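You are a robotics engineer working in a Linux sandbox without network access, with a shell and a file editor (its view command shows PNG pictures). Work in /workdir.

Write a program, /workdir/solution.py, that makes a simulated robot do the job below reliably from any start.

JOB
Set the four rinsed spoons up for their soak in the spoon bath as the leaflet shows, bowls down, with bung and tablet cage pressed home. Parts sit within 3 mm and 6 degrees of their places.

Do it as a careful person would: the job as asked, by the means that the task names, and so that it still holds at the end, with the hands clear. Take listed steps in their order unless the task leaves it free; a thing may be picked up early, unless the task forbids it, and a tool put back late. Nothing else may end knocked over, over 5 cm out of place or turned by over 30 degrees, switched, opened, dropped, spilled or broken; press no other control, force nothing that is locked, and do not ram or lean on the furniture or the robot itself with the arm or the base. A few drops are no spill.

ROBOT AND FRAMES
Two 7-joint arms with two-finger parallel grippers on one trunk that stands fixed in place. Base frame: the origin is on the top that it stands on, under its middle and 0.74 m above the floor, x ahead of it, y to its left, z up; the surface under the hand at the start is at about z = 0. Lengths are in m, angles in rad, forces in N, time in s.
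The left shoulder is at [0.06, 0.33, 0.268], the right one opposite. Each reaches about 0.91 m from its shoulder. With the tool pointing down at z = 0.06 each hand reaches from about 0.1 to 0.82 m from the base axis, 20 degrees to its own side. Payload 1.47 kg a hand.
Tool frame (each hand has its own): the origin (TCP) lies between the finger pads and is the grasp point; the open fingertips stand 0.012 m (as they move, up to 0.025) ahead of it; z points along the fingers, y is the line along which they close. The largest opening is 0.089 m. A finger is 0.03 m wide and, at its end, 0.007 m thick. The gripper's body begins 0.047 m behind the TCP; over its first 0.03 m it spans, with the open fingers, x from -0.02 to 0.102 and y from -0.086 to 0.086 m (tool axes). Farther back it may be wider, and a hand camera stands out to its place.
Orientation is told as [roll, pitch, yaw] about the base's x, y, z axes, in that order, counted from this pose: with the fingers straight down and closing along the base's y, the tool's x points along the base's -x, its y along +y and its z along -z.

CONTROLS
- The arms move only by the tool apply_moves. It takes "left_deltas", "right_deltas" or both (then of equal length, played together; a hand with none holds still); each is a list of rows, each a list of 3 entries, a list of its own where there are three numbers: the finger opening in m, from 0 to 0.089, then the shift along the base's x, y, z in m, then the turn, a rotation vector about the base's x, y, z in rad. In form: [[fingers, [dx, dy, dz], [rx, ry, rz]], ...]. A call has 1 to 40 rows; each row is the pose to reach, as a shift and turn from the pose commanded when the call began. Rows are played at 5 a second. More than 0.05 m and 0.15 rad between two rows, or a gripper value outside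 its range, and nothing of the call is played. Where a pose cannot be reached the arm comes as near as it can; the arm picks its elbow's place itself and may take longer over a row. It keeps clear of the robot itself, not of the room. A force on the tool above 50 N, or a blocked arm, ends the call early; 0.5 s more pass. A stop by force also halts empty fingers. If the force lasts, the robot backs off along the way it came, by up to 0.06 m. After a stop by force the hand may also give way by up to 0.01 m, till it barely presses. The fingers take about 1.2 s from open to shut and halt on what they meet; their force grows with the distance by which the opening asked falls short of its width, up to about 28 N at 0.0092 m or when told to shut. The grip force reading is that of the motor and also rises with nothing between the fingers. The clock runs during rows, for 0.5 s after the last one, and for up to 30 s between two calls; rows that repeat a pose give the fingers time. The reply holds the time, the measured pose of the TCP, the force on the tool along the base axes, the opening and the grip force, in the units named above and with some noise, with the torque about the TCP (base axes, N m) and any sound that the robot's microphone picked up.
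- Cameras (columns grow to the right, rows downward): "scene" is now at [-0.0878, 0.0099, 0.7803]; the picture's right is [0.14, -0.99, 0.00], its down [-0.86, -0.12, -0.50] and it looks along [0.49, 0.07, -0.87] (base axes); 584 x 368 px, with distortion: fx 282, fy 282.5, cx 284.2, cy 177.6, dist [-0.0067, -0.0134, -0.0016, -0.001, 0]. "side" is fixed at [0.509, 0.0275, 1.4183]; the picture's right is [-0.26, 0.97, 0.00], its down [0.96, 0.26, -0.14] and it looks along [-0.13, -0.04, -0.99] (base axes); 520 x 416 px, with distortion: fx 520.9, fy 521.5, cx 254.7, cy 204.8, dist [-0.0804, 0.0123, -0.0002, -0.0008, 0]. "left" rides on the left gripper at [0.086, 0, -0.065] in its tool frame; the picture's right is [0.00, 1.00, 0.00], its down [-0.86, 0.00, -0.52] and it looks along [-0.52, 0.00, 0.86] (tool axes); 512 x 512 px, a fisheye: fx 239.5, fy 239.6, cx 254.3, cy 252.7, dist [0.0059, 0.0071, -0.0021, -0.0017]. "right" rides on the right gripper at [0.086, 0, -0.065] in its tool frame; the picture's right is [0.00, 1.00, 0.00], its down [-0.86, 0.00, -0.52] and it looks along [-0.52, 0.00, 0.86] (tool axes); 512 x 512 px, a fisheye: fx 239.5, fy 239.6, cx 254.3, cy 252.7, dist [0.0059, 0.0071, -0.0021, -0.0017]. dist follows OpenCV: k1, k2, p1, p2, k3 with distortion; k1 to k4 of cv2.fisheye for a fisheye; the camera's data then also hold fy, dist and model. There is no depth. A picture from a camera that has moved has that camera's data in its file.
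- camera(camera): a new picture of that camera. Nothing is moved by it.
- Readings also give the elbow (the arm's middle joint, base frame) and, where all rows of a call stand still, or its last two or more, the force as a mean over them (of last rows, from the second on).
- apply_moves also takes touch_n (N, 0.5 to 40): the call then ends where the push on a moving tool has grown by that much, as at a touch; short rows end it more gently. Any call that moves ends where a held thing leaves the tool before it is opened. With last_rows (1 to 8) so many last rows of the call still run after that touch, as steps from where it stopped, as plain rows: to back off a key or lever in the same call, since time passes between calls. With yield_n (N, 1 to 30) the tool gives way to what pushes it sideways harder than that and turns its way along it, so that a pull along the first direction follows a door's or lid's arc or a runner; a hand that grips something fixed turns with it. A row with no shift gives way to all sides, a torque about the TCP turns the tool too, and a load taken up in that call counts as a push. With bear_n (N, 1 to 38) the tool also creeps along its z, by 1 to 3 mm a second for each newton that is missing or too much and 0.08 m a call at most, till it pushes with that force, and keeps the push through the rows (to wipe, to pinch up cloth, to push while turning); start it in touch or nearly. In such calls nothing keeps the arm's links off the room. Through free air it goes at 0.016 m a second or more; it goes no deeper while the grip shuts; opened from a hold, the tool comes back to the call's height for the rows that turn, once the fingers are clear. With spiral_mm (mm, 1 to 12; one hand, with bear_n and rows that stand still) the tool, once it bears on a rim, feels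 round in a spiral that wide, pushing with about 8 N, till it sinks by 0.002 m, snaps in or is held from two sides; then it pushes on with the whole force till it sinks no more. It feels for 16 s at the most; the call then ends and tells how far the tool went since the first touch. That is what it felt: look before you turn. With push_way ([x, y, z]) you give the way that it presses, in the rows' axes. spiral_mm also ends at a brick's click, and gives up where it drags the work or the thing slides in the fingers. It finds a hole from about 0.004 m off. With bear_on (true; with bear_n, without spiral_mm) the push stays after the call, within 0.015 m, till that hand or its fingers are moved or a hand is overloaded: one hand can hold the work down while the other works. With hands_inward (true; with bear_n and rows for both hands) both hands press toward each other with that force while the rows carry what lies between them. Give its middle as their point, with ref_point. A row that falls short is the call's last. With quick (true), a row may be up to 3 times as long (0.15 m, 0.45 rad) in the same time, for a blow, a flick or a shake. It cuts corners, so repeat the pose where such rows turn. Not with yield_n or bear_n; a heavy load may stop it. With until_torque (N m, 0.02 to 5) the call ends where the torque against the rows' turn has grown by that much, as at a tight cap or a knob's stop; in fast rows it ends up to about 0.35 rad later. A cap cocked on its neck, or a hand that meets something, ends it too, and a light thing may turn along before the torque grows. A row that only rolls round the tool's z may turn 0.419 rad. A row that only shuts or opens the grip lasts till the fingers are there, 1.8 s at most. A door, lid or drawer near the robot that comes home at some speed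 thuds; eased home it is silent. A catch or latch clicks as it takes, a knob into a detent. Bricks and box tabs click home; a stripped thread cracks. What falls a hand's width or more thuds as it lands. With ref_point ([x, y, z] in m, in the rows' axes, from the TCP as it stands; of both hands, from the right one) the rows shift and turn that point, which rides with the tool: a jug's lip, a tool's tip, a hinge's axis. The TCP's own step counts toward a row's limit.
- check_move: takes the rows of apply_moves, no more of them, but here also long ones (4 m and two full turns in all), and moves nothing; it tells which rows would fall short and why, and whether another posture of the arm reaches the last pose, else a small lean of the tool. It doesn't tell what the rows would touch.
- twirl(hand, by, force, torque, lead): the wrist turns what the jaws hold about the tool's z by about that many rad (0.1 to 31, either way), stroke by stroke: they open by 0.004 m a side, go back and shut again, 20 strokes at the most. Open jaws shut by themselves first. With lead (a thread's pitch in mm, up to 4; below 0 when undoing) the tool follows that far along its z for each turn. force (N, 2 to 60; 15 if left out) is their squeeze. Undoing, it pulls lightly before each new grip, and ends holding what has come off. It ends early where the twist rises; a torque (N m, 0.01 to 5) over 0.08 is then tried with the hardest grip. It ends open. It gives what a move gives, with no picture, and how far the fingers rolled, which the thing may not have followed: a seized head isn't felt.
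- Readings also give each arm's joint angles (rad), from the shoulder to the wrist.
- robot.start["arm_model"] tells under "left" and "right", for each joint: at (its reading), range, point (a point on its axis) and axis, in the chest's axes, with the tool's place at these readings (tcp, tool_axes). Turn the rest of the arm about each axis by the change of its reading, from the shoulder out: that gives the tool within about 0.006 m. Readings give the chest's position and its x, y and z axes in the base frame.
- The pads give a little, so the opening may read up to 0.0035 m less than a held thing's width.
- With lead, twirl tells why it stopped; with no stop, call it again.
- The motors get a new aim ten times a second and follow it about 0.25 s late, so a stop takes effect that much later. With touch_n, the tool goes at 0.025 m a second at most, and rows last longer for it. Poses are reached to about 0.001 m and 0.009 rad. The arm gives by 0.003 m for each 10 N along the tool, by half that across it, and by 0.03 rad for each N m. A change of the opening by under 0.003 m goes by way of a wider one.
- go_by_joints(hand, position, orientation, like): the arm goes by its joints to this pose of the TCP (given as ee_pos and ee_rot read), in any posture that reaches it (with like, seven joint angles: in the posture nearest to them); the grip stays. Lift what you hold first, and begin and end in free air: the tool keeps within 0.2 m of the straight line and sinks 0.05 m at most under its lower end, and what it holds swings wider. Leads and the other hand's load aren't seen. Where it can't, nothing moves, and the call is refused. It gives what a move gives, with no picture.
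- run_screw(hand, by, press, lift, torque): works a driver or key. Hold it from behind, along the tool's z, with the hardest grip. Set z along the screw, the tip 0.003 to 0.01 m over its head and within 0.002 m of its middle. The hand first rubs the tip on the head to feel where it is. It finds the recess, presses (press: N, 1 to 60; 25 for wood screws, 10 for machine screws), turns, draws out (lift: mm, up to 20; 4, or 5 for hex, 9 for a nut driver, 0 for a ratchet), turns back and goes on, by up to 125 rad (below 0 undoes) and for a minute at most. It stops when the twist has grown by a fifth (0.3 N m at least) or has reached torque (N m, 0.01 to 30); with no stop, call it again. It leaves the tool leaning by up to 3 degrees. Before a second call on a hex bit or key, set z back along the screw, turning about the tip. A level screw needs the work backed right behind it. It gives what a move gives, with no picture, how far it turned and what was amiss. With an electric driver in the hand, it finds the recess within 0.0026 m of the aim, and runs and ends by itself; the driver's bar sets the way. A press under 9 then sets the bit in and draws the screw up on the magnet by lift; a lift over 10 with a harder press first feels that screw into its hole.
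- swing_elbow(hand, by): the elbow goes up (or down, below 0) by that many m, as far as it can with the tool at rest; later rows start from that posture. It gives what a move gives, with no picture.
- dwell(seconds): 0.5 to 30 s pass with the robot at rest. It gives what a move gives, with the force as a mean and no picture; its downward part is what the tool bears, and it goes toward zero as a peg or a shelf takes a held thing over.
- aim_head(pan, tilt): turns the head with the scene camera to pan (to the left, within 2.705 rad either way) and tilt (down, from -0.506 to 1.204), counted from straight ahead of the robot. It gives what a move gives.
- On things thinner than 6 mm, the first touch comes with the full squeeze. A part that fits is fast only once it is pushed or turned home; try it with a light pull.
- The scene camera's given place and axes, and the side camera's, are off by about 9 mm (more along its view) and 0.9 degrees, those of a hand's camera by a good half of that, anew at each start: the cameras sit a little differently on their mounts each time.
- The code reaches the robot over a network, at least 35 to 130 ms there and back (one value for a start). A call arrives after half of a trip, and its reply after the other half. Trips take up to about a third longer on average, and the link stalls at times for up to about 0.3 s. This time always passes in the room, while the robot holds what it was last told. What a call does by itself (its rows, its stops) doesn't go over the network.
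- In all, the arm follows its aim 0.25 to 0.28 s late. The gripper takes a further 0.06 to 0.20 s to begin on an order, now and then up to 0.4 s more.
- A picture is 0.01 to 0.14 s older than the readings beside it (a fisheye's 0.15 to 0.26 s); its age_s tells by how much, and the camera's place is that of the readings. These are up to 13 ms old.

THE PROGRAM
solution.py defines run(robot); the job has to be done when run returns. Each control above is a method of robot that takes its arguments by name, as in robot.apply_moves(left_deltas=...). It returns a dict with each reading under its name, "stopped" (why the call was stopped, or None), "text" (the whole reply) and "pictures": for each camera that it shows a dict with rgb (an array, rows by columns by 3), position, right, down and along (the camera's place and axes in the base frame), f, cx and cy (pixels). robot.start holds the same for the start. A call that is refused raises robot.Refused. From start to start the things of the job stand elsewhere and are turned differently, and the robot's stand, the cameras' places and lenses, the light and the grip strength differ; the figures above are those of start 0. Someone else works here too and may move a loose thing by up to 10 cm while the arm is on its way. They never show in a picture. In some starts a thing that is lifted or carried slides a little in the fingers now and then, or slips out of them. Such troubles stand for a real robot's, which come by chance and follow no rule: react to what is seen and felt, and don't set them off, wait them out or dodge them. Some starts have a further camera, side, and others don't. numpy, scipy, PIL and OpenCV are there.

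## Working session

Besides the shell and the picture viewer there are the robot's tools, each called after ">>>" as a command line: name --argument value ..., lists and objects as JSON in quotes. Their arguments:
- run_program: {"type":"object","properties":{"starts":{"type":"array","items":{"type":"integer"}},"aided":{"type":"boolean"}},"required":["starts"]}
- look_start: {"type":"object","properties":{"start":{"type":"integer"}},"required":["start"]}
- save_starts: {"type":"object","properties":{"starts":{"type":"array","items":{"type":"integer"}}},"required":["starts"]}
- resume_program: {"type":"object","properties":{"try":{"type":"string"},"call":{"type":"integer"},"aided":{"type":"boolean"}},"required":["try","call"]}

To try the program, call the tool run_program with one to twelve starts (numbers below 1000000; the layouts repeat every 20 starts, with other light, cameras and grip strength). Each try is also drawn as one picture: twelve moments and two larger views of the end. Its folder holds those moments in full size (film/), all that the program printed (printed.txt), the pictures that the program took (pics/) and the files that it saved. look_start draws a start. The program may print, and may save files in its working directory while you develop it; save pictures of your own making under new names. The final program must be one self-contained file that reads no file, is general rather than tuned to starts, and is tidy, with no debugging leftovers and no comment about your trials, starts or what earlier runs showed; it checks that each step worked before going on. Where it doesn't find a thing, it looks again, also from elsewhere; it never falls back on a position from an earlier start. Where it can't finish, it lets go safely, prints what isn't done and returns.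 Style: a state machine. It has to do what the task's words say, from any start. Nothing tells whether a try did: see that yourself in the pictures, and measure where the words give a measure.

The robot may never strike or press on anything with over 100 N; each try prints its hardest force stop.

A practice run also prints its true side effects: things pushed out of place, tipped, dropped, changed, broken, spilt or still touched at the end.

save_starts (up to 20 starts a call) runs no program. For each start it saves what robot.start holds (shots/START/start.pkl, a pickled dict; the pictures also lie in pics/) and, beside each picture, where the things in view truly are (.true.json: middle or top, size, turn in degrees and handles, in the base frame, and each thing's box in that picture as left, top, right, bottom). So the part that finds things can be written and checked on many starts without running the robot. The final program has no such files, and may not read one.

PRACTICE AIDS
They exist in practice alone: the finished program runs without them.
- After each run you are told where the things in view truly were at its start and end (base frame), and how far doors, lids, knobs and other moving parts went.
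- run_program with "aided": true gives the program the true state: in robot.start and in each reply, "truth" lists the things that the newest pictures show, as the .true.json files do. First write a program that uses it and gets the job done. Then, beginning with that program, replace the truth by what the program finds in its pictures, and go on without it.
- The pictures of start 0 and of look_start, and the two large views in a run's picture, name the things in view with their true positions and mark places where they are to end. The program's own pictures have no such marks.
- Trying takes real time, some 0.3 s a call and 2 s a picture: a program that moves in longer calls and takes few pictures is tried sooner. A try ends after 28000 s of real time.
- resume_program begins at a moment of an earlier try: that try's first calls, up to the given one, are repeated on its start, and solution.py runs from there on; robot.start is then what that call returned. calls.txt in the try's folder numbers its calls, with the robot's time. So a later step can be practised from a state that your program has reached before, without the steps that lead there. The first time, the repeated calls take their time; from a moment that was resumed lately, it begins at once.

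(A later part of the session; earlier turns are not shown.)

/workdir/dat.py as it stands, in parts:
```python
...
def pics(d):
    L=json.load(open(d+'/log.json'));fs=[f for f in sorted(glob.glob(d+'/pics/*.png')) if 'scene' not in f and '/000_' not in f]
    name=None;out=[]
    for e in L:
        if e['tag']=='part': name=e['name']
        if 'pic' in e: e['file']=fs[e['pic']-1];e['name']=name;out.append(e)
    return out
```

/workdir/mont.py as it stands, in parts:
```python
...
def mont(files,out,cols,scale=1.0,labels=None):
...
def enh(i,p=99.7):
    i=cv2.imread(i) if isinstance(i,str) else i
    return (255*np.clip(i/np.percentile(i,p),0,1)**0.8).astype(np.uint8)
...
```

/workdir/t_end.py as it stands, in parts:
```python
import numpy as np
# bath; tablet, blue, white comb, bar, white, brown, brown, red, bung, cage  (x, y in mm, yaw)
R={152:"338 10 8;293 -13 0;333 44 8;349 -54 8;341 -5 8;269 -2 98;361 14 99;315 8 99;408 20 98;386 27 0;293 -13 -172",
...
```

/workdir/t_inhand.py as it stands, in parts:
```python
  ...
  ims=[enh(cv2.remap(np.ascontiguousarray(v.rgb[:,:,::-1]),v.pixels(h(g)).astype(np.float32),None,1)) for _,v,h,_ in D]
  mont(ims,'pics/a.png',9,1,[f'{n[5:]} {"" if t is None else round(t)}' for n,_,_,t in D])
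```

>>> run_program --starts '[182,183,184,187,189,191,194,198]'

```text
start 182: the program ran to its end; ended at 646 s after 545 calls; force stops 0; side effects: none; picture: runs/040_start182/film.png
truly, at the start (base frame, m): spoon bath middle [0.233, 0.065, 0.026], turned 94.0 degrees; sterilising tablet middle [0.47, 0.386, 0.007], turned -79.0 degrees; blue comb middle [0.361, 0.206, 0.017], turned 4.0 degrees; white comb middle [0.334, 0.275, 0.021], turned 0.0 degrees; steel weight bar middle [0.334, 0.32, 0.023], turned 0.0 degrees; white dosing spoon middle [0.334, -0.158, 0.034], turned 0.0 degrees; brown dosing spoon middle [0.334, -0.268, 0.034], turned 0.0 degrees; brown dosing spoon middle [0.334, -0.102, 0.034], turned 0.0 degrees; red dosing spoon middle [0.334, -0.213, 0.034], turned 0.0 degrees; drain bung middle [0.489, -0.08, 0.008], turned 4.0 degrees; tablet cage middle [0.368, 0.422, 0.009], turned 168.0 degrees; handle board middle [0.449, 0.485, 0.089], turned 0.0 degrees; spoon soak leaflet middle [0.678, 0.05, 0.133], turned -90.0 degrees; green bottle cap middle [0.286, 0.43, 0.008], turned 90.0 degrees; short divider middle [0.449, 0.525, 0.037], turned 0.0 degrees; yellow bottle cap middle [0.214, 0.43, 0.008], turned 90.0 degrees
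truly, at the end (base frame, m): spoon bath middle [0.233, 0.064, 0.026], turned 95.0 degrees; sterilising tablet middle [0.252, 0.018, 0.013], turned -97.0 degrees; blue comb middle [0.199, 0.062, 0.023], turned -85.0 degrees; white comb middle [0.298, 0.07, 0.023], turned -86.0 degrees; steel weight bar middle [0.248, 0.066, 0.05], turned -85.0 degrees; white dosing spoon middle [0.237, -0.005, 0.036], turned -175.0 degrees; brown dosing spoon middle [0.231, 0.088, 0.036], turned -176.0 degrees; brown dosing spoon middle [0.234, 0.041, 0.036], turned -176.0 degrees; red dosing spoon middle [0.226, 0.135, 0.036], turned -175.0 degrees; drain bung middle [0.22, 0.113, 0.015], turned 144.0 degrees; tablet cage middle [0.252, 0.018, 0.015], turned 95.0 degrees; handle board middle [0.449, 0.485, 0.089], turned 0.0 degrees; green bottle cap middle [0.286, 0.5, 0.008], turned 90.0 degrees; short divider middle [0.449, 0.525, 0.037], turned 0.0 degrees; green bottle cap middle [0.286, 0.43, 0.008], turned 90.0 degrees; yellow bottle cap middle [0.286, 0.57, 0.008], turned 90.0 degrees
truly, parts that move: red gift box lid turns from 90 (shut) to 0 (open) degrees: -0 at the start, -0 to -0 on the way, -0 at the end; red gift box back wall turns from 90 (shut) to 0 (open) degrees: -0 at the start, -0 to -0 on the way, -0 at the end; red gift box left lid wing turns from 90 (shut) to 0 (open) degrees: 0 at the start, 0 to 0 on the way, 0 at the end; red gift box lid flap turns from 90 (shut) to 0 (open) degrees: 0 at the start, 0 to 0 on the way, 0 at the end; red gift box left back ear turns from 90 (shut) to 0 (open) degrees: 0 at the start, 0 to 0 on the way, 0 at the end; red gift box left side turns from 90 (shut) to 0 (open) degrees: 0 at the start, 0 to 0 on the way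, 0 at the end; red gift box left front ear turns from 90 (shut) to 0 (open) degrees: -0 at the start, -0 to -0 on the way, -0 at the end
Done: all parts are in the bath.

start 183: the program ran to its end; ended at 604 s after 532 calls; force stops 0; side effects: none; picture: runs/040_start183/film.png
truly, at the start (base frame, m): spoon bath middle [0.249, 0.031, 0.026], turned -92.0 degrees; sterilising tablet middle [0.402, -0.057, 0.007], turned -11.0 degrees; blue comb middle [0.284, 0.18, 0.021], turned 0.0 degrees; white comb middle [0.284, 0.225, 0.021], turned 0.0 degrees; steel weight bar middle [0.288, 0.306, 0.019], turned 8.0 degrees; white dosing spoon middle [0.284, -0.207, 0.034], turned 0.0 degrees; brown dosing spoon middle [0.284, -0.317, 0.034], turned 0.0 degrees; brown dosing spoon middle [0.284, -0.152, 0.034], turned 0.0 degrees; red dosing spoon middle [0.284, -0.262, 0.034], turned 0.0 degrees; drain bung middle [0.136, -0.164, 0.008], turned -11.0 degrees; tablet cage middle [0.543, 0.332, 0.009], turned -28.0 degrees; handle board middle [0.399, 0.435, 0.089], turned 0.0 degrees; short divider middle [0.399, 0.475, 0.037], turned 0.0 degrees; green bottle cap middle [0.236, 0.38, 0.008], turned 90.0 degrees; short divider middle [0.399, 0.515, 0.037], turned 0.0 degrees; spoon soak leaflet middle [0.613, -0.008, 0.133], turned -93.0 degrees
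truly, at the end (base frame, m): spoon bath middle [0.248, 0.031, 0.026], turned -92.0 degrees; sterilising tablet middle [0.234, 0.079, 0.013], turned -80.0 degrees; blue comb middle [0.283, 0.031, 0.023], turned -91.0 degrees; white comb middle [0.183, 0.034, 0.023], turned -92.0 degrees; steel weight bar middle [0.233, 0.031, 0.05], turned -91.0 degrees; white dosing spoon middle [0.251, 0.102, 0.036], turned -1.0 degrees; brown dosing spoon middle [0.249, 0.056, 0.036], turned -2.0 degrees; brown dosing spoon middle [0.248, 0.008, 0.036], turned -1.0 degrees; red dosing spoon middle [0.246, -0.038, 0.036], turned -1.0 degrees; drain bung middle [0.256, -0.019, 0.015], turned -79.0 degrees; tablet cage middle [0.234, 0.08, 0.015], turned -91.0 degrees; handle board middle [0.399, 0.435, 0.089], turned 0.0 degrees; short divider middle [0.399, 0.515, 0.037], turned 0.0 degrees; short divider middle [0.399, 0.475, 0.037], turned 0.0 degrees; yellow bottle cap middle [0.236, 0.52, 0.008], turned 90.0 degrees; gift box leaflet middle [0.513, -0.59, 0.133], turned -90.0 degrees
truly, parts that move: red gift box left lid wing turns from 90 (shut) to 0 (open) degrees: 0 at the start, 0 to 0 on the way, 0 at the end; red gift box lid turns from 90 (shut) to 0 (open) degrees: -0 at the start, -0 to -0 on the way, -0 at the end; red gift box lid flap turns from 90 (shut) to 0 (open) degrees: 0 at the start, 0 to 0 on the way, 0 at the end; red gift box left back ear turns from 90 (shut) to 0 (open) degrees: 0 at the start, 0 to 0 on the way, 0 at the end; red gift box left front ear turns from 90 (shut) to 0 (open) degrees: -0 at the start, -0 to -0 on the way, -0 at the end; red gift box left side turns from 90 (shut) to 0 (open) degrees: 0 at the start, 0 to 0 on the way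, 0 at the end
Done: all parts are in the bath.

start 184: the program ran to its end; ended at 620 s after 483 calls; force stops 0; side effects: none; picture: runs/040_start184/film.png
truly, at the start (base frame, m): spoon bath middle [0.208, 0.02, 0.026], turned 17.0 degrees; sterilising tablet middle [0.321, 0.395, 0.007], turned 143.0 degrees; blue comb middle [0.284, 0.18, 0.021], turned 0.0 degrees; white comb middle [0.284, 0.225, 0.021], turned 0.0 degrees; steel weight bar middle [0.284, 0.27, 0.023], turned 0.0 degrees; white dosing spoon middle [0.284, -0.207, 0.034], turned 0.0 degrees; brown dosing spoon middle [0.284, -0.317, 0.034], turned 0.0 degrees; brown dosing spoon middle [0.284, -0.152, 0.034], turned 0.0 degrees; red dosing spoon middle [0.284, -0.262, 0.034], turned 0.0 degrees; drain bung middle [0.488, -0.209, 0.008], turned 79.0 degrees; tablet cage middle [0.384, 0.091, 0.009], turned -88.0 degrees; spoon soak leaflet middle [0.606, 0.036, 0.133], turned -90.0 degrees; handle board middle [0.399, 0.435, 0.089], turned 0.0 degrees; red gift box left lid wing middle [0.27, -0.455, 0.002], turned to 0.0 degrees (shut 90.0, open 0.0); green bottle cap middle [0.236, 0.38, 0.008], turned 90.0 degrees; red gift box left back ear middle [0.178, -0.444, 0.002], turned to 0.0 degrees (shut 90.0, open 0.0)
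truly, at the end (base frame, m): spoon bath middle [0.207, 0.02, 0.026], turned 17.0 degrees; sterilising tablet middle [0.167, -0.009, 0.013], turned -110.0 degrees; blue comb middle [0.198, 0.052, 0.023], turned 17.0 degrees; white comb middle [0.227, -0.043, 0.023], turned 17.0 degrees; steel weight bar middle [0.213, 0.005, 0.05], turned 17.0 degrees; white dosing spoon middle [0.14, 0.0, 0.036], turned 107.0 degrees; brown dosing spoon middle [0.23, 0.027, 0.036], turned 107.0 degrees; brown dosing spoon middle [0.185, 0.014, 0.036], turned 107.0 degrees; red dosing spoon middle [0.276, 0.04, 0.036], turned 107.0 degrees; drain bung middle [0.252, 0.043, 0.015], turned -152.0 degrees; tablet cage middle [0.166, -0.009, 0.015], turned 17.0 degrees; handle board middle [0.399, 0.435, 0.089], turned 0.0 degrees; short divider middle [0.399, 0.515, 0.037], turned 0.0 degrees; short divider middle [0.399, 0.475, 0.037], turned 0.0 degrees; yellow bottle cap middle [0.236, 0.52, 0.008], turned 90.0 degrees; gift box leaflet middle [0.513, -0.59, 0.133], turned -90.0 degrees
truly, parts that move: red gift box left lid wing turns from 90 (shut) to 0 (open) degrees: 0 at the start, 0 to 0 on the way, 0 at the end; red gift box left back ear turns from 90 (shut) to 0 (open) degrees: 0 at the start, 0 to 0 on the way, 0 at the end; red gift box lid turns from 90 (shut) to 0 (open) degrees: -0 at the start, -0 to -0 on the way, -0 at the end; red gift box lid flap turns from 90 (shut) to 0 (open) degrees: 0 at the start, 0 to 0 on the way, 0 at the end; red gift box left side turns from 90 (shut) to 0 (open) degrees: 0 at the start, 0 to 0 on the way, 0 at the end; red gift box back wall turns from 90 (shut) to 0 (open) degrees: -0 at the start, -0 to -0 on the way, -0 at the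 end
Done: all parts are in the bath.

start 187: the program ran to its end; ended at 1310 s after 1042 calls; force stops 0; side effects: none; picture: runs/040_start187/film.png
truly, at the start (base frame, m): spoon bath middle [0.24, 0.034, 0.026], turned -83.0 degrees; sterilising tablet middle [0.466, 0.342, 0.007], turned -44.0 degrees; blue comb middle [0.284, 0.18, 0.021], turned 0.0 degrees; white comb middle [0.284, 0.225, 0.021], turned 0.0 degrees; steel weight bar middle [0.284, 0.27, 0.023], turned 0.0 degrees; white dosing spoon middle [0.284, -0.208, 0.034], turned 0.0 degrees; brown dosing spoon middle [0.284, -0.318, 0.034], turned 0.0 degrees; brown dosing spoon middle [0.284, -0.152, 0.034], turned 0.0 degrees; red dosing spoon middle [0.284, -0.263, 0.034], turned 0.0 degrees; drain bung middle [0.412, -0.216, 0.008], turned 30.0 degrees; tablet cage middle [0.137, 0.207, 0.009], turned -55.0 degrees; handle board middle [0.399, 0.435, 0.089], turned 0.0 degrees; spoon soak leaflet middle [0.601, -0.052, 0.133], turned -88.0 degrees; short divider middle [0.399, 0.475, 0.037], turned 0.0 degrees; green bottle cap middle [0.236, 0.38, 0.008], turned 90.0 degrees; short divider middle [0.399, 0.515, 0.037], turned 0.0 degrees
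truly, at the end (base frame, m): spoon bath middle [0.241, 0.033, 0.026], turned -83.0 degrees; sterilising tablet middle [0.221, 0.079, 0.013], turned -37.0 degrees; blue comb middle [0.275, 0.037, 0.023], turned 97.0 degrees; white comb middle [0.176, 0.026, 0.023], turned -83.0 degrees; steel weight bar middle [0.226, 0.031, 0.05], turned -83.0 degrees; white dosing spoon middle [0.232, 0.103, 0.036], turned 7.0 degrees; brown dosing spoon middle [0.244, 0.01, 0.036], turned 6.0 degrees; brown dosing spoon middle [0.239, 0.056, 0.036], turned 6.0 degrees; red dosing spoon middle [0.249, -0.037, 0.036], turned 7.0 degrees; drain bung middle [0.256, -0.015, 0.015], turned 126.0 degrees; tablet cage middle [0.22, 0.079, 0.015], turned -83.0 degrees; handle board middle [0.399, 0.435, 0.089], turned 0.0 degrees; short divider middle [0.399, 0.515, 0.037], turned 0.0 degrees; short divider middle [0.399, 0.475, 0.037], turned 0.0 degrees; yellow bottle cap middle [0.236, 0.52, 0.008], turned 90.0 degrees; gift box leaflet middle [0.513, -0.59, 0.133], turned -90.0 degrees
truly, parts that move: red gift box left lid wing turns from 90 (shut) to 0 (open) degrees: 0 at the start, 0 to 0 on the way, 0 at the end; red gift box lid turns from 90 (shut) to 0 (open) degrees: -0 at the start, -0 to -0 on the way, -0 at the end; red gift box lid flap turns from 90 (shut) to 0 (open) degrees: 0 at the start, 0 to 0 on the way, 0 at the end; red gift box left back ear turns from 90 (shut) to 0 (open) degrees: 0 at the start, 0 to 0 on the way, 0 at the end; red gift box left side turns from 90 (shut) to 0 (open) degrees: 0 at the start, 0 to 0 on the way, 0 at the end
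The blue comb slipped out of the fingers.
Done: all parts are in the bath.

start 189: the program ran to its end; ended at 602 s after 475 calls; force stops 0; side effects: none; picture: runs/040_start189/film.png
truly, at the start (base frame, m): spoon bath middle [0.252, 0.026, 0.026], turned -97.0 degrees; sterilising tablet middle [0.469, 0.019, 0.007], turned -79.0 degrees; blue comb middle [0.284, 0.18, 0.021], turned 0.0 degrees; white comb middle [0.284, 0.225, 0.021], turned 0.0 degrees; steel weight bar middle [0.287, 0.315, 0.019], turned 14.0 degrees; white dosing spoon middle [0.284, -0.207, 0.034], turned 0.0 degrees; brown dosing spoon middle [0.284, -0.317, 0.034], turned 0.0 degrees; brown dosing spoon middle [0.284, -0.152, 0.034], turned 0.0 degrees; red dosing spoon middle [0.284, -0.262, 0.034], turned 0.0 degrees; drain bung middle [0.406, -0.037, 0.008], turned 128.0 degrees; tablet cage middle [0.429, 0.22, 0.009], turned 6.0 degrees; spoon soak leaflet middle [0.611, 0.113, 0.133], turned -91.0 degrees; handle board middle [0.399, 0.435, 0.089], turned 0.0 degrees; short divider middle [0.399, 0.475, 0.037], turned 0.0 degrees; green bottle cap middle [0.236, 0.38, 0.008], turned 90.0 degrees; short divider middle [0.399, 0.515, 0.037], turned 0.0 degrees
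truly, at the end (base frame, m): spoon bath middle [0.251, 0.027, 0.026], turned -97.0 degrees; sterilising tablet middle [0.24, 0.075, 0.013], turned -18.0 degrees; blue comb middle [0.285, 0.023, 0.023], turned -97.0 degrees; white comb middle [0.186, 0.035, 0.023], turned -97.0 degrees; steel weight bar middle [0.236, 0.027, 0.05], turned -97.0 degrees; white dosing spoon middle [0.26, 0.098, 0.036], turned -7.0 degrees; brown dosing spoon middle [0.249, 0.005, 0.036], turned -7.0 degrees; brown dosing spoon middle [0.254, 0.051, 0.036], turned -7.0 degrees; red dosing spoon middle [0.243, -0.043, 0.036], turned -7.0 degrees; drain bung middle [0.254, -0.024, 0.015], turned -171.0 degrees; tablet cage middle [0.241, 0.076, 0.015], turned 83.0 degrees; handle board middle [0.399, 0.435, 0.089], turned 0.0 degrees; short divider middle [0.399, 0.515, 0.037], turned 0.0 degrees; short divider middle [0.399, 0.475, 0.037], turned 0.0 degrees; yellow bottle cap middle [0.236, 0.52, 0.008], turned 90.0 degrees; gift box leaflet middle [0.513, -0.59, 0.133], turned -90.0 degrees
truly, parts that move: red gift box left lid wing turns from 90 (shut) to 0 (open) degrees: 0 at the start, 0 to 0 on the way, 0 at the end; red gift box lid turns from 90 (shut) to 0 (open) degrees: -0 at the start, -0 to -0 on the way, -0 at the end; red gift box lid flap turns from 90 (shut) to 0 (open) degrees: 0 at the start, 0 to 0 on the way, 0 at the end; red gift box left back ear turns from 90 (shut) to 0 (open) degrees: 0 at the start, 0 to 0 on the way, 0 at the end; red gift box left side turns from 90 (shut) to 0 (open) degrees: 0 at the start, 0 to 0 on the way, 0 at the end
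Done: all parts are in the bath.

start 191: the program ran to its end; ended at 617 s after 483 calls; force stops 0; side effects: none; picture: runs/040_start191/film.png
truly, at the start (base frame, m): spoon bath middle [0.235, 0.072, 0.026], turned 84.0 degrees; sterilising tablet middle [0.411, 0.4, 0.007], turned -164.0 degrees; blue comb middle [0.334, 0.23, 0.021], turned 0.0 degrees; white comb middle [0.334, 0.275, 0.021], turned 0.0 degrees; steel weight bar middle [0.241, 0.339, 0.019], turned 11.0 degrees; white dosing spoon middle [0.334, -0.157, 0.034], turned 0.0 degrees; brown dosing spoon middle [0.334, -0.267, 0.034], turned 0.0 degrees; brown dosing spoon middle [0.334, -0.102, 0.034], turned 0.0 degrees; red dosing spoon middle [0.334, -0.212, 0.034], turned 0.0 degrees; drain bung middle [0.503, 0.05, 0.008], turned -57.0 degrees; tablet cage middle [0.43, 0.101, 0.009], turned -90.0 degrees; handle board middle [0.449, 0.485, 0.089], turned 0.0 degrees; short divider middle [0.449, 0.525, 0.037], turned 0.0 degrees; green bottle cap middle [0.286, 0.43, 0.008], turned 90.0 degrees; spoon soak leaflet middle [0.678, 0.05, 0.133], turned -90.0 degrees; short divider middle [0.449, 0.565, 0.037], turned 0.0 degrees
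truly, at the end (base frame, m): spoon bath middle [0.235, 0.072, 0.026], turned 84.0 degrees; sterilising tablet middle [0.247, 0.024, 0.013], turned -170.0 degrees; blue comb middle [0.202, 0.075, 0.023], turned -96.0 degrees; white comb middle [0.301, 0.066, 0.023], turned -95.0 degrees; steel weight bar middle [0.252, 0.071, 0.05], turned -96.0 degrees; white dosing spoon middle [0.227, 0.002, 0.036], turned 174.0 degrees; brown dosing spoon middle [0.238, 0.096, 0.036], turned 175.0 degrees; brown dosing spoon middle [0.232, 0.049, 0.036], turned 175.0 degrees; red dosing spoon middle [0.242, 0.143, 0.036], turned 175.0 degrees; drain bung middle [0.231, 0.123, 0.015], turned -63.0 degrees; tablet cage middle [0.247, 0.023, 0.015], turned -95.0 degrees; handle board middle [0.449, 0.485, 0.089], turned 0.0 degrees; green bottle cap middle [0.286, 0.5, 0.008], turned 90.0 degrees; short divider middle [0.449, 0.525, 0.037], turned 0.0 degrees; green bottle cap middle [0.286, 0.43, 0.008], turned 90.0 degrees; yellow bottle cap middle [0.286, 0.57, 0.008], turned 90.0 degrees
truly, parts that move: red gift box lid turns from 90 (shut) to 0 (open) degrees: -0 at the start, -0 to -0 on the way, -0 at the end; red gift box back wall turns from 90 (shut) to 0 (open) degrees: -0 at the start, -0 to -0 on the way, -0 at the end; red gift box left lid wing turns from 90 (shut) to 0 (open) degrees: 0 at the start, 0 to 0 on the way, 0 at the end; red gift box lid flap turns from 90 (shut) to 0 (open) degrees: 0 at the start, 0 to 0 on the way, 0 at the end; red gift box left back ear turns from 90 (shut) to 0 (open) degrees: 0 at the start, 0 to 0 on the way, 0 at the end; red gift box left side turns from 90 (shut) to 0 (open) degrees: 0 at the start, 0 to 0 on the way,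 0 at the end; red gift box left front ear turns from 90 (shut) to 0 (open) degrees: -0 at the start, -0 to -0 on the way, -0 at the end
Done: all parts are in the bath.

start 194: the program ran to its end; ended at 704 s after 539 calls; force stops 0; side effects: none; picture: runs/040_start194/film.png
truly, at the start (base frame, m): spoon bath middle [0.344, 0.046, 0.026], turned -92.0 degrees; sterilising tablet middle [0.339, 0.197, 0.007], turned -179.0 degrees; blue comb middle [0.284, 0.23, 0.021], turned 0.0 degrees; white comb middle [0.284, 0.275, 0.021], turned 0.0 degrees; steel weight bar middle [0.247, 0.365, 0.019], turned 6.0 degrees; white dosing spoon middle [0.284, -0.157, 0.034], turned 0.0 degrees; brown dosing spoon middle [0.284, -0.267, 0.034], turned 0.0 degrees; brown dosing spoon middle [0.284, -0.102, 0.034], turned 0.0 degrees; red dosing spoon middle [0.284, -0.212, 0.034], turned 0.0 degrees; drain bung middle [0.476, -0.146, 0.008], turned 3.0 degrees; tablet cage middle [0.397, 0.361, 0.009], turned -56.0 degrees; handle board middle [0.399, 0.485, 0.089], turned 0.0 degrees; spoon soak leaflet middle [0.62, 0.162, 0.133], turned -92.0 degrees; green bottle cap middle [0.236, 0.43, 0.008], turned 90.0 degrees; short divider middle [0.399, 0.525, 0.037], turned 0.0 degrees; yellow bottle cap middle [0.164, 0.43, 0.008], turned 90.0 degrees
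truly, at the end (base frame, m): spoon bath middle [0.343, 0.046, 0.026], turned -92.0 degrees; sterilising tablet middle [0.328, 0.095, 0.013], turned 156.0 degrees; blue comb middle [0.377, 0.044, 0.023], turned -92.0 degrees; white comb middle [0.278, 0.049, 0.023], turned -92.0 degrees; steel weight bar middle [0.327, 0.047, 0.05], turned -92.0 degrees; white dosing spoon middle [0.347, 0.117, 0.036], turned -3.0 degrees; brown dosing spoon middle [0.343, 0.024, 0.036], turned -3.0 degrees; brown dosing spoon middle [0.345, 0.07, 0.036], turned -2.0 degrees; red dosing spoon middle [0.341, -0.024, 0.036], turned -2.0 degrees; drain bung middle [0.35, -0.004, 0.015], turned 23.0 degrees; tablet cage middle [0.329, 0.095, 0.015], turned -92.0 degrees; handle board middle [0.399, 0.485, 0.089], turned 0.0 degrees; short divider middle [0.399, 0.525, 0.037], turned 0.0 degrees; short divider middle [0.399, 0.565, 0.037], turned 0.0 degrees; gift box leaflet middle [0.513, -0.54, 0.133], turned -90.0 degrees; green bottle cap middle [0.236, 0.5, 0.008], turned 90.0 degrees
truly, parts that move: red gift box lid turns from 90 (shut) to 0 (open) degrees: -0 at the start, -0 to -0 on the way, -0 at the end; red gift box lid flap turns from 90 (shut) to 0 (open) degrees: 0 at the start, 0 to 0 on the way, 0 at the end; red gift box left lid wing turns from 90 (shut) to 0 (open) degrees: 0 at the start, 0 to 0 on the way, 0 at the end; red gift box back wall turns from 90 (shut) to 0 (open) degrees: -0 at the start, -0 to -0 on the way, -0 at the end; red gift box left back ear turns from 90 (shut) to 0 (open) degrees: 0 at the start, 0 to 0 on the way, -0 at the end; red gift box left side turns from 90 (shut) to 0 (open) degrees: 0 at the start, 0 to 0 on the way, 0 at the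 end
The second brown spoon slipped out of the fingers.
Done: all parts are in the bath.

start 198: the program ran to its end; ended at 725 s after 584 calls; force stops 0; side effects: none; picture: runs/040_start198/film.png
truly, at the start (base frame, m): spoon bath middle [0.22, 0.006, 0.026], turned 98.0 degrees; sterilising tablet middle [0.413, -0.056, 0.007], turned 113.0 degrees; blue comb middle [0.284, 0.18, 0.021], turned 0.0 degrees; white comb middle [0.284, 0.225, 0.021], turned 0.0 degrees; steel weight bar middle [0.353, 0.303, 0.019], turned -21.0 degrees; white dosing spoon middle [0.284, -0.207, 0.034], turned 0.0 degrees; brown dosing spoon middle [0.284, -0.317, 0.034], turned 0.0 degrees; brown dosing spoon middle [0.284, -0.152, 0.034], turned 0.0 degrees; red dosing spoon middle [0.284, -0.262, 0.034], turned 0.0 degrees; drain bung middle [0.456, -0.265, 0.008], turned 17.0 degrees; tablet cage middle [0.428, 0.14, 0.009], turned 1.0 degrees; spoon soak leaflet middle [0.602, 0.058, 0.133], turned -94.0 degrees; handle board middle [0.399, 0.435, 0.089], turned 0.0 degrees; short divider middle [0.399, 0.475, 0.037], turned 0.0 degrees; green bottle cap middle [0.236, 0.38, 0.008], turned 90.0 degrees; red gift box left lid wing middle [0.27, -0.455, 0.002], turned to 0.0 degrees (shut 90.0, open 0.0)
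truly, at the end (base frame, m): spoon bath middle [0.221, 0.005, 0.026], turned 97.0 degrees; sterilising tablet middle [0.243, -0.04, 0.013], turned -135.0 degrees; blue comb middle [0.187, 0.001, 0.023], turned -82.0 degrees; white comb middle [0.286, 0.013, 0.023], turned -83.0 degrees; steel weight bar middle [0.236, 0.007, 0.05], turned -83.0 degrees; white dosing spoon middle [0.231, -0.065, 0.036], turned -173.0 degrees; brown dosing spoon middle [0.217, 0.028, 0.036], turned -173.0 degrees; brown dosing spoon middle [0.223, -0.02, 0.036], turned -173.0 degrees; red dosing spoon middle [0.212, 0.074, 0.036], turned -172.0 degrees; drain bung middle [0.205, 0.053, 0.015], turned 115.0 degrees; tablet cage middle [0.243, -0.041, 0.015], turned 98.0 degrees; handle board middle [0.399, 0.435, 0.089], turned 0.0 degrees; short divider middle [0.399, 0.515, 0.037], turned 0.0 degrees; short divider middle [0.399, 0.475, 0.037], turned 0.0 degrees; yellow bottle cap middle [0.236, 0.52, 0.008], turned 90.0 degrees; gift box leaflet middle [0.513, -0.59, 0.133], turned -90.0 degrees
truly, parts that move: red gift box left lid wing turns from 90 (shut) to 0 (open) degrees: 0 at the start, 0 to 0 on the way, 0 at the end; red gift box lid turns from 90 (shut) to 0 (open) degrees: -0 at the start, -0 to -0 on the way, -0 at the end; red gift box lid flap turns from 90 (shut) to 0 (open) degrees: 0 at the start, 0 to 0 on the way, 0 at the end; red gift box left back ear turns from 90 (shut) to 0 (open) degrees: 0 at the start, 0 to 0 on the way, 0 at the end; red gift box left side turns from 90 (shut) to 0 (open) degrees: 0 at the start, 0 to 0 on the way, 0 at the end
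Done: all parts are in the bath.
```

```bash
cd /workdir; cp -r runs/039_* runs/040_* data/; python3 - <<'E'
s=open('t_end.py').read()
R='''R={180:"281 22 -107;280 72 0;314 11 -107;218 42 -107;266 27 -107;302 90 -18;274 0 -18;288 45 -17;262 -45 -18;275 -29 0;280 72 73",
181:"220 -46 8;176 -69 0;216 -13 -172;230 -111 8;224 -62 8;151 -56 98;243 -43 99;198 -49 99;290 -36 98;269 -30 0;175 -69 -173",
185:"199 53 -88;182 100 0;234 54 -88;134 50 92;183 53 -87;199 124 2;200 29 2;198 76 2;202 -19 2;210 3 0;181 100 -87",
186:"217 32 104;244 -10 0;185 24 -76;281 48 -76;233 36 -76;235 -37 -166;212 54 -166;223 10 -165;201 101 -166;197 78 0;245 -11 -76",
182:"233 64 95;252 18 0;199 62 -85;298 70 -86;248 66 -85;237 -5 -175;231 88 -176;234 41 -176;226 135 -175;220 113 0;252 18 95",
183:"248 31 -92;234 79 0;283 31 -91;183 34 -92;233 31 -91;251 102 -1;248 8 -1;249 56 -2;246 -38 -1;256 -19 0;234 80 -91",
184:"207 20 17;167 -9 0;198 52 17;227 -43 17;213 5 17;140 0 107;230 27 107;185 14 107;276 40 107;252 43 0;166 -9 17",
187:"241 33 -83;221 79 0;275 37 97;176 26 -83;226 31 -83;232 103 7;244 10 6;239 56 6;249 -37 7;256 -15 0;220 79 -83",
189:"251 27 -97;240 75 0;285 23 -97;186 35 -97;236 27 -97;260 98 -7;249 5 -7;254 51 -7;243 -43 -7;254 -24 0;241 76 83",
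191:"235 72 84;247 24 0;202 75 -96;301 66 -95;252 71 -96;227 2 174;238 96 175;232 49 175;242 143 175;231 123 0;247 23 -95",
194:"343 46 -92;328 95 0;377 44 -92;278 49 -92;327 47 -92;347 117 -3;343 24 -3;345 70 -2;341 -24 -2;350 -4 0;329 95 -92",
198:"221 5 97;243 -40 0;187 1 -82;286 13 -83;236 7 -83;231 -65 -173;217 28 -173;223 -20 -173;212 74 -172;205 53 0;243 -41 98"}
'''
exec('import numpy as np\n'+R+s[s.index('S=['):])
from mont import *
import glob
ds=sorted(glob.glob('data/039_*')+glob.glob('data/040_*'))
fs=[sorted(glob.glob(d+'/pics/*.png'),key=lambda f:int(f.split('/')[-1].split('_')[0]))[-1] for d in ds]
mont([enh(f)[60:400,86:426] for f in fs],'pics/a.png',4,1.35,[d[-3:] for d in ds])
E
cmp solution.py runs/040_start198/solution.py && echo same; grep -nE "open\(|json|pickle|truth|print\(" solution.py
```

```text
180 [0.7 1.2 0.7 0.4 0.7 0.5 0.5 1.7 0.2 0.7] max mm 1.7 max deg 1.0
181 [1.5 1.  0.9 1.8 0.8 0.4 1.3 0.3 0.4 0.6] max mm 1.8 max deg 1.0
185 [0.9 1.  1.2 0.6 2.5 0.5 0.5 1.6 0.2 0.6] max mm 2.5 max deg 1.0
186 [0.8 1.  0.1 0.5 1.1 1.1 0.9 1.2 1.2 0.8] max mm 1.2 max deg 1.0
182 [1.3 1.  0.8 1.1 2.5 0.6 1.1 1.1 0.6 1.3] max mm 2.5 max deg 1.0
183 [0.7 1.6 1.2 1.1 0.8 1.  1.5 1.5 1.  0.5] max mm 1.6 max deg 1.0
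184 [1.4 1.1 0.7 1.4 0.7 0.5 1.  1.7 0.7 0.5] max mm 1.7 max deg 0.0
187 [1.8 0.3 1.2 0.9 0.4 0.4 0.9 0.6 0.9 0.8] max mm 1.8 max deg 1.0
189 [1.9 0.3 0.5 2.1 1.1 1.6 0.7 0.6 0.2 0.7] max mm 2.1 max deg 0.0
191 [1.9 1.  1.  1.3 0.6 0.8 0.7 1.  0.3 1.2] max mm 1.9 max deg 1.0
194 [0.7 0.8 1.2 0.4 1.6 1.7 1.3 0.6 0.7 0.5] max mm 1.7 max deg 1.0
198 [0.8 0.3 0.5 0.9 1.4 1.2 1.9 1.1 1.3 0.3] max mm 1.9 max deg 1.0
same
1418:                print(f"Stopped: {trouble}.")
1864:        print(f"The {self.part.name} slipped out of the fingers.")
1878:        print(f"Not in place: {waiting}." if waiting else "Done: all parts are in the bath.")
```

View /workdir/pics/a.png

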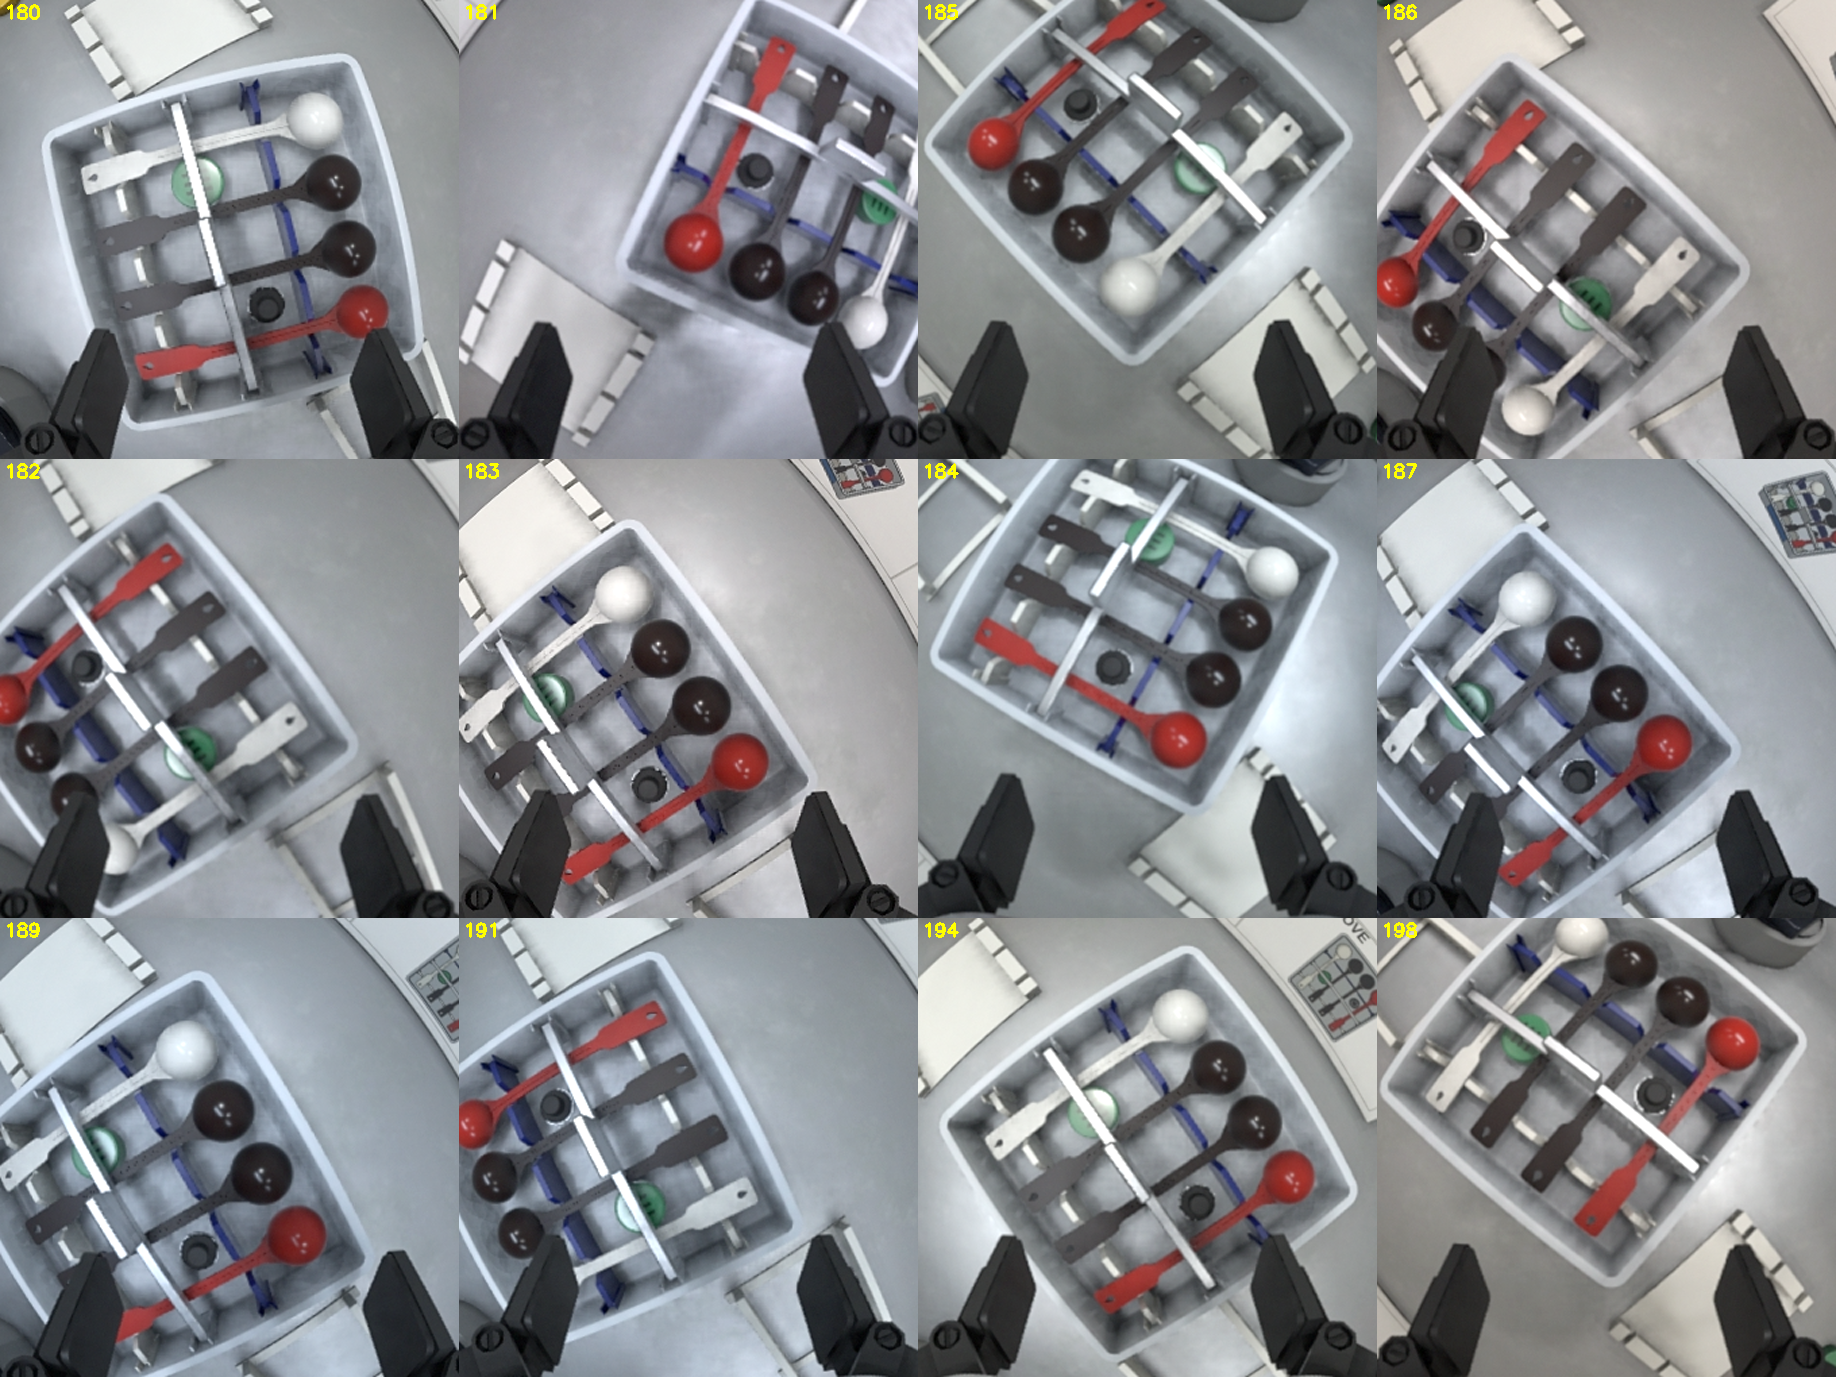

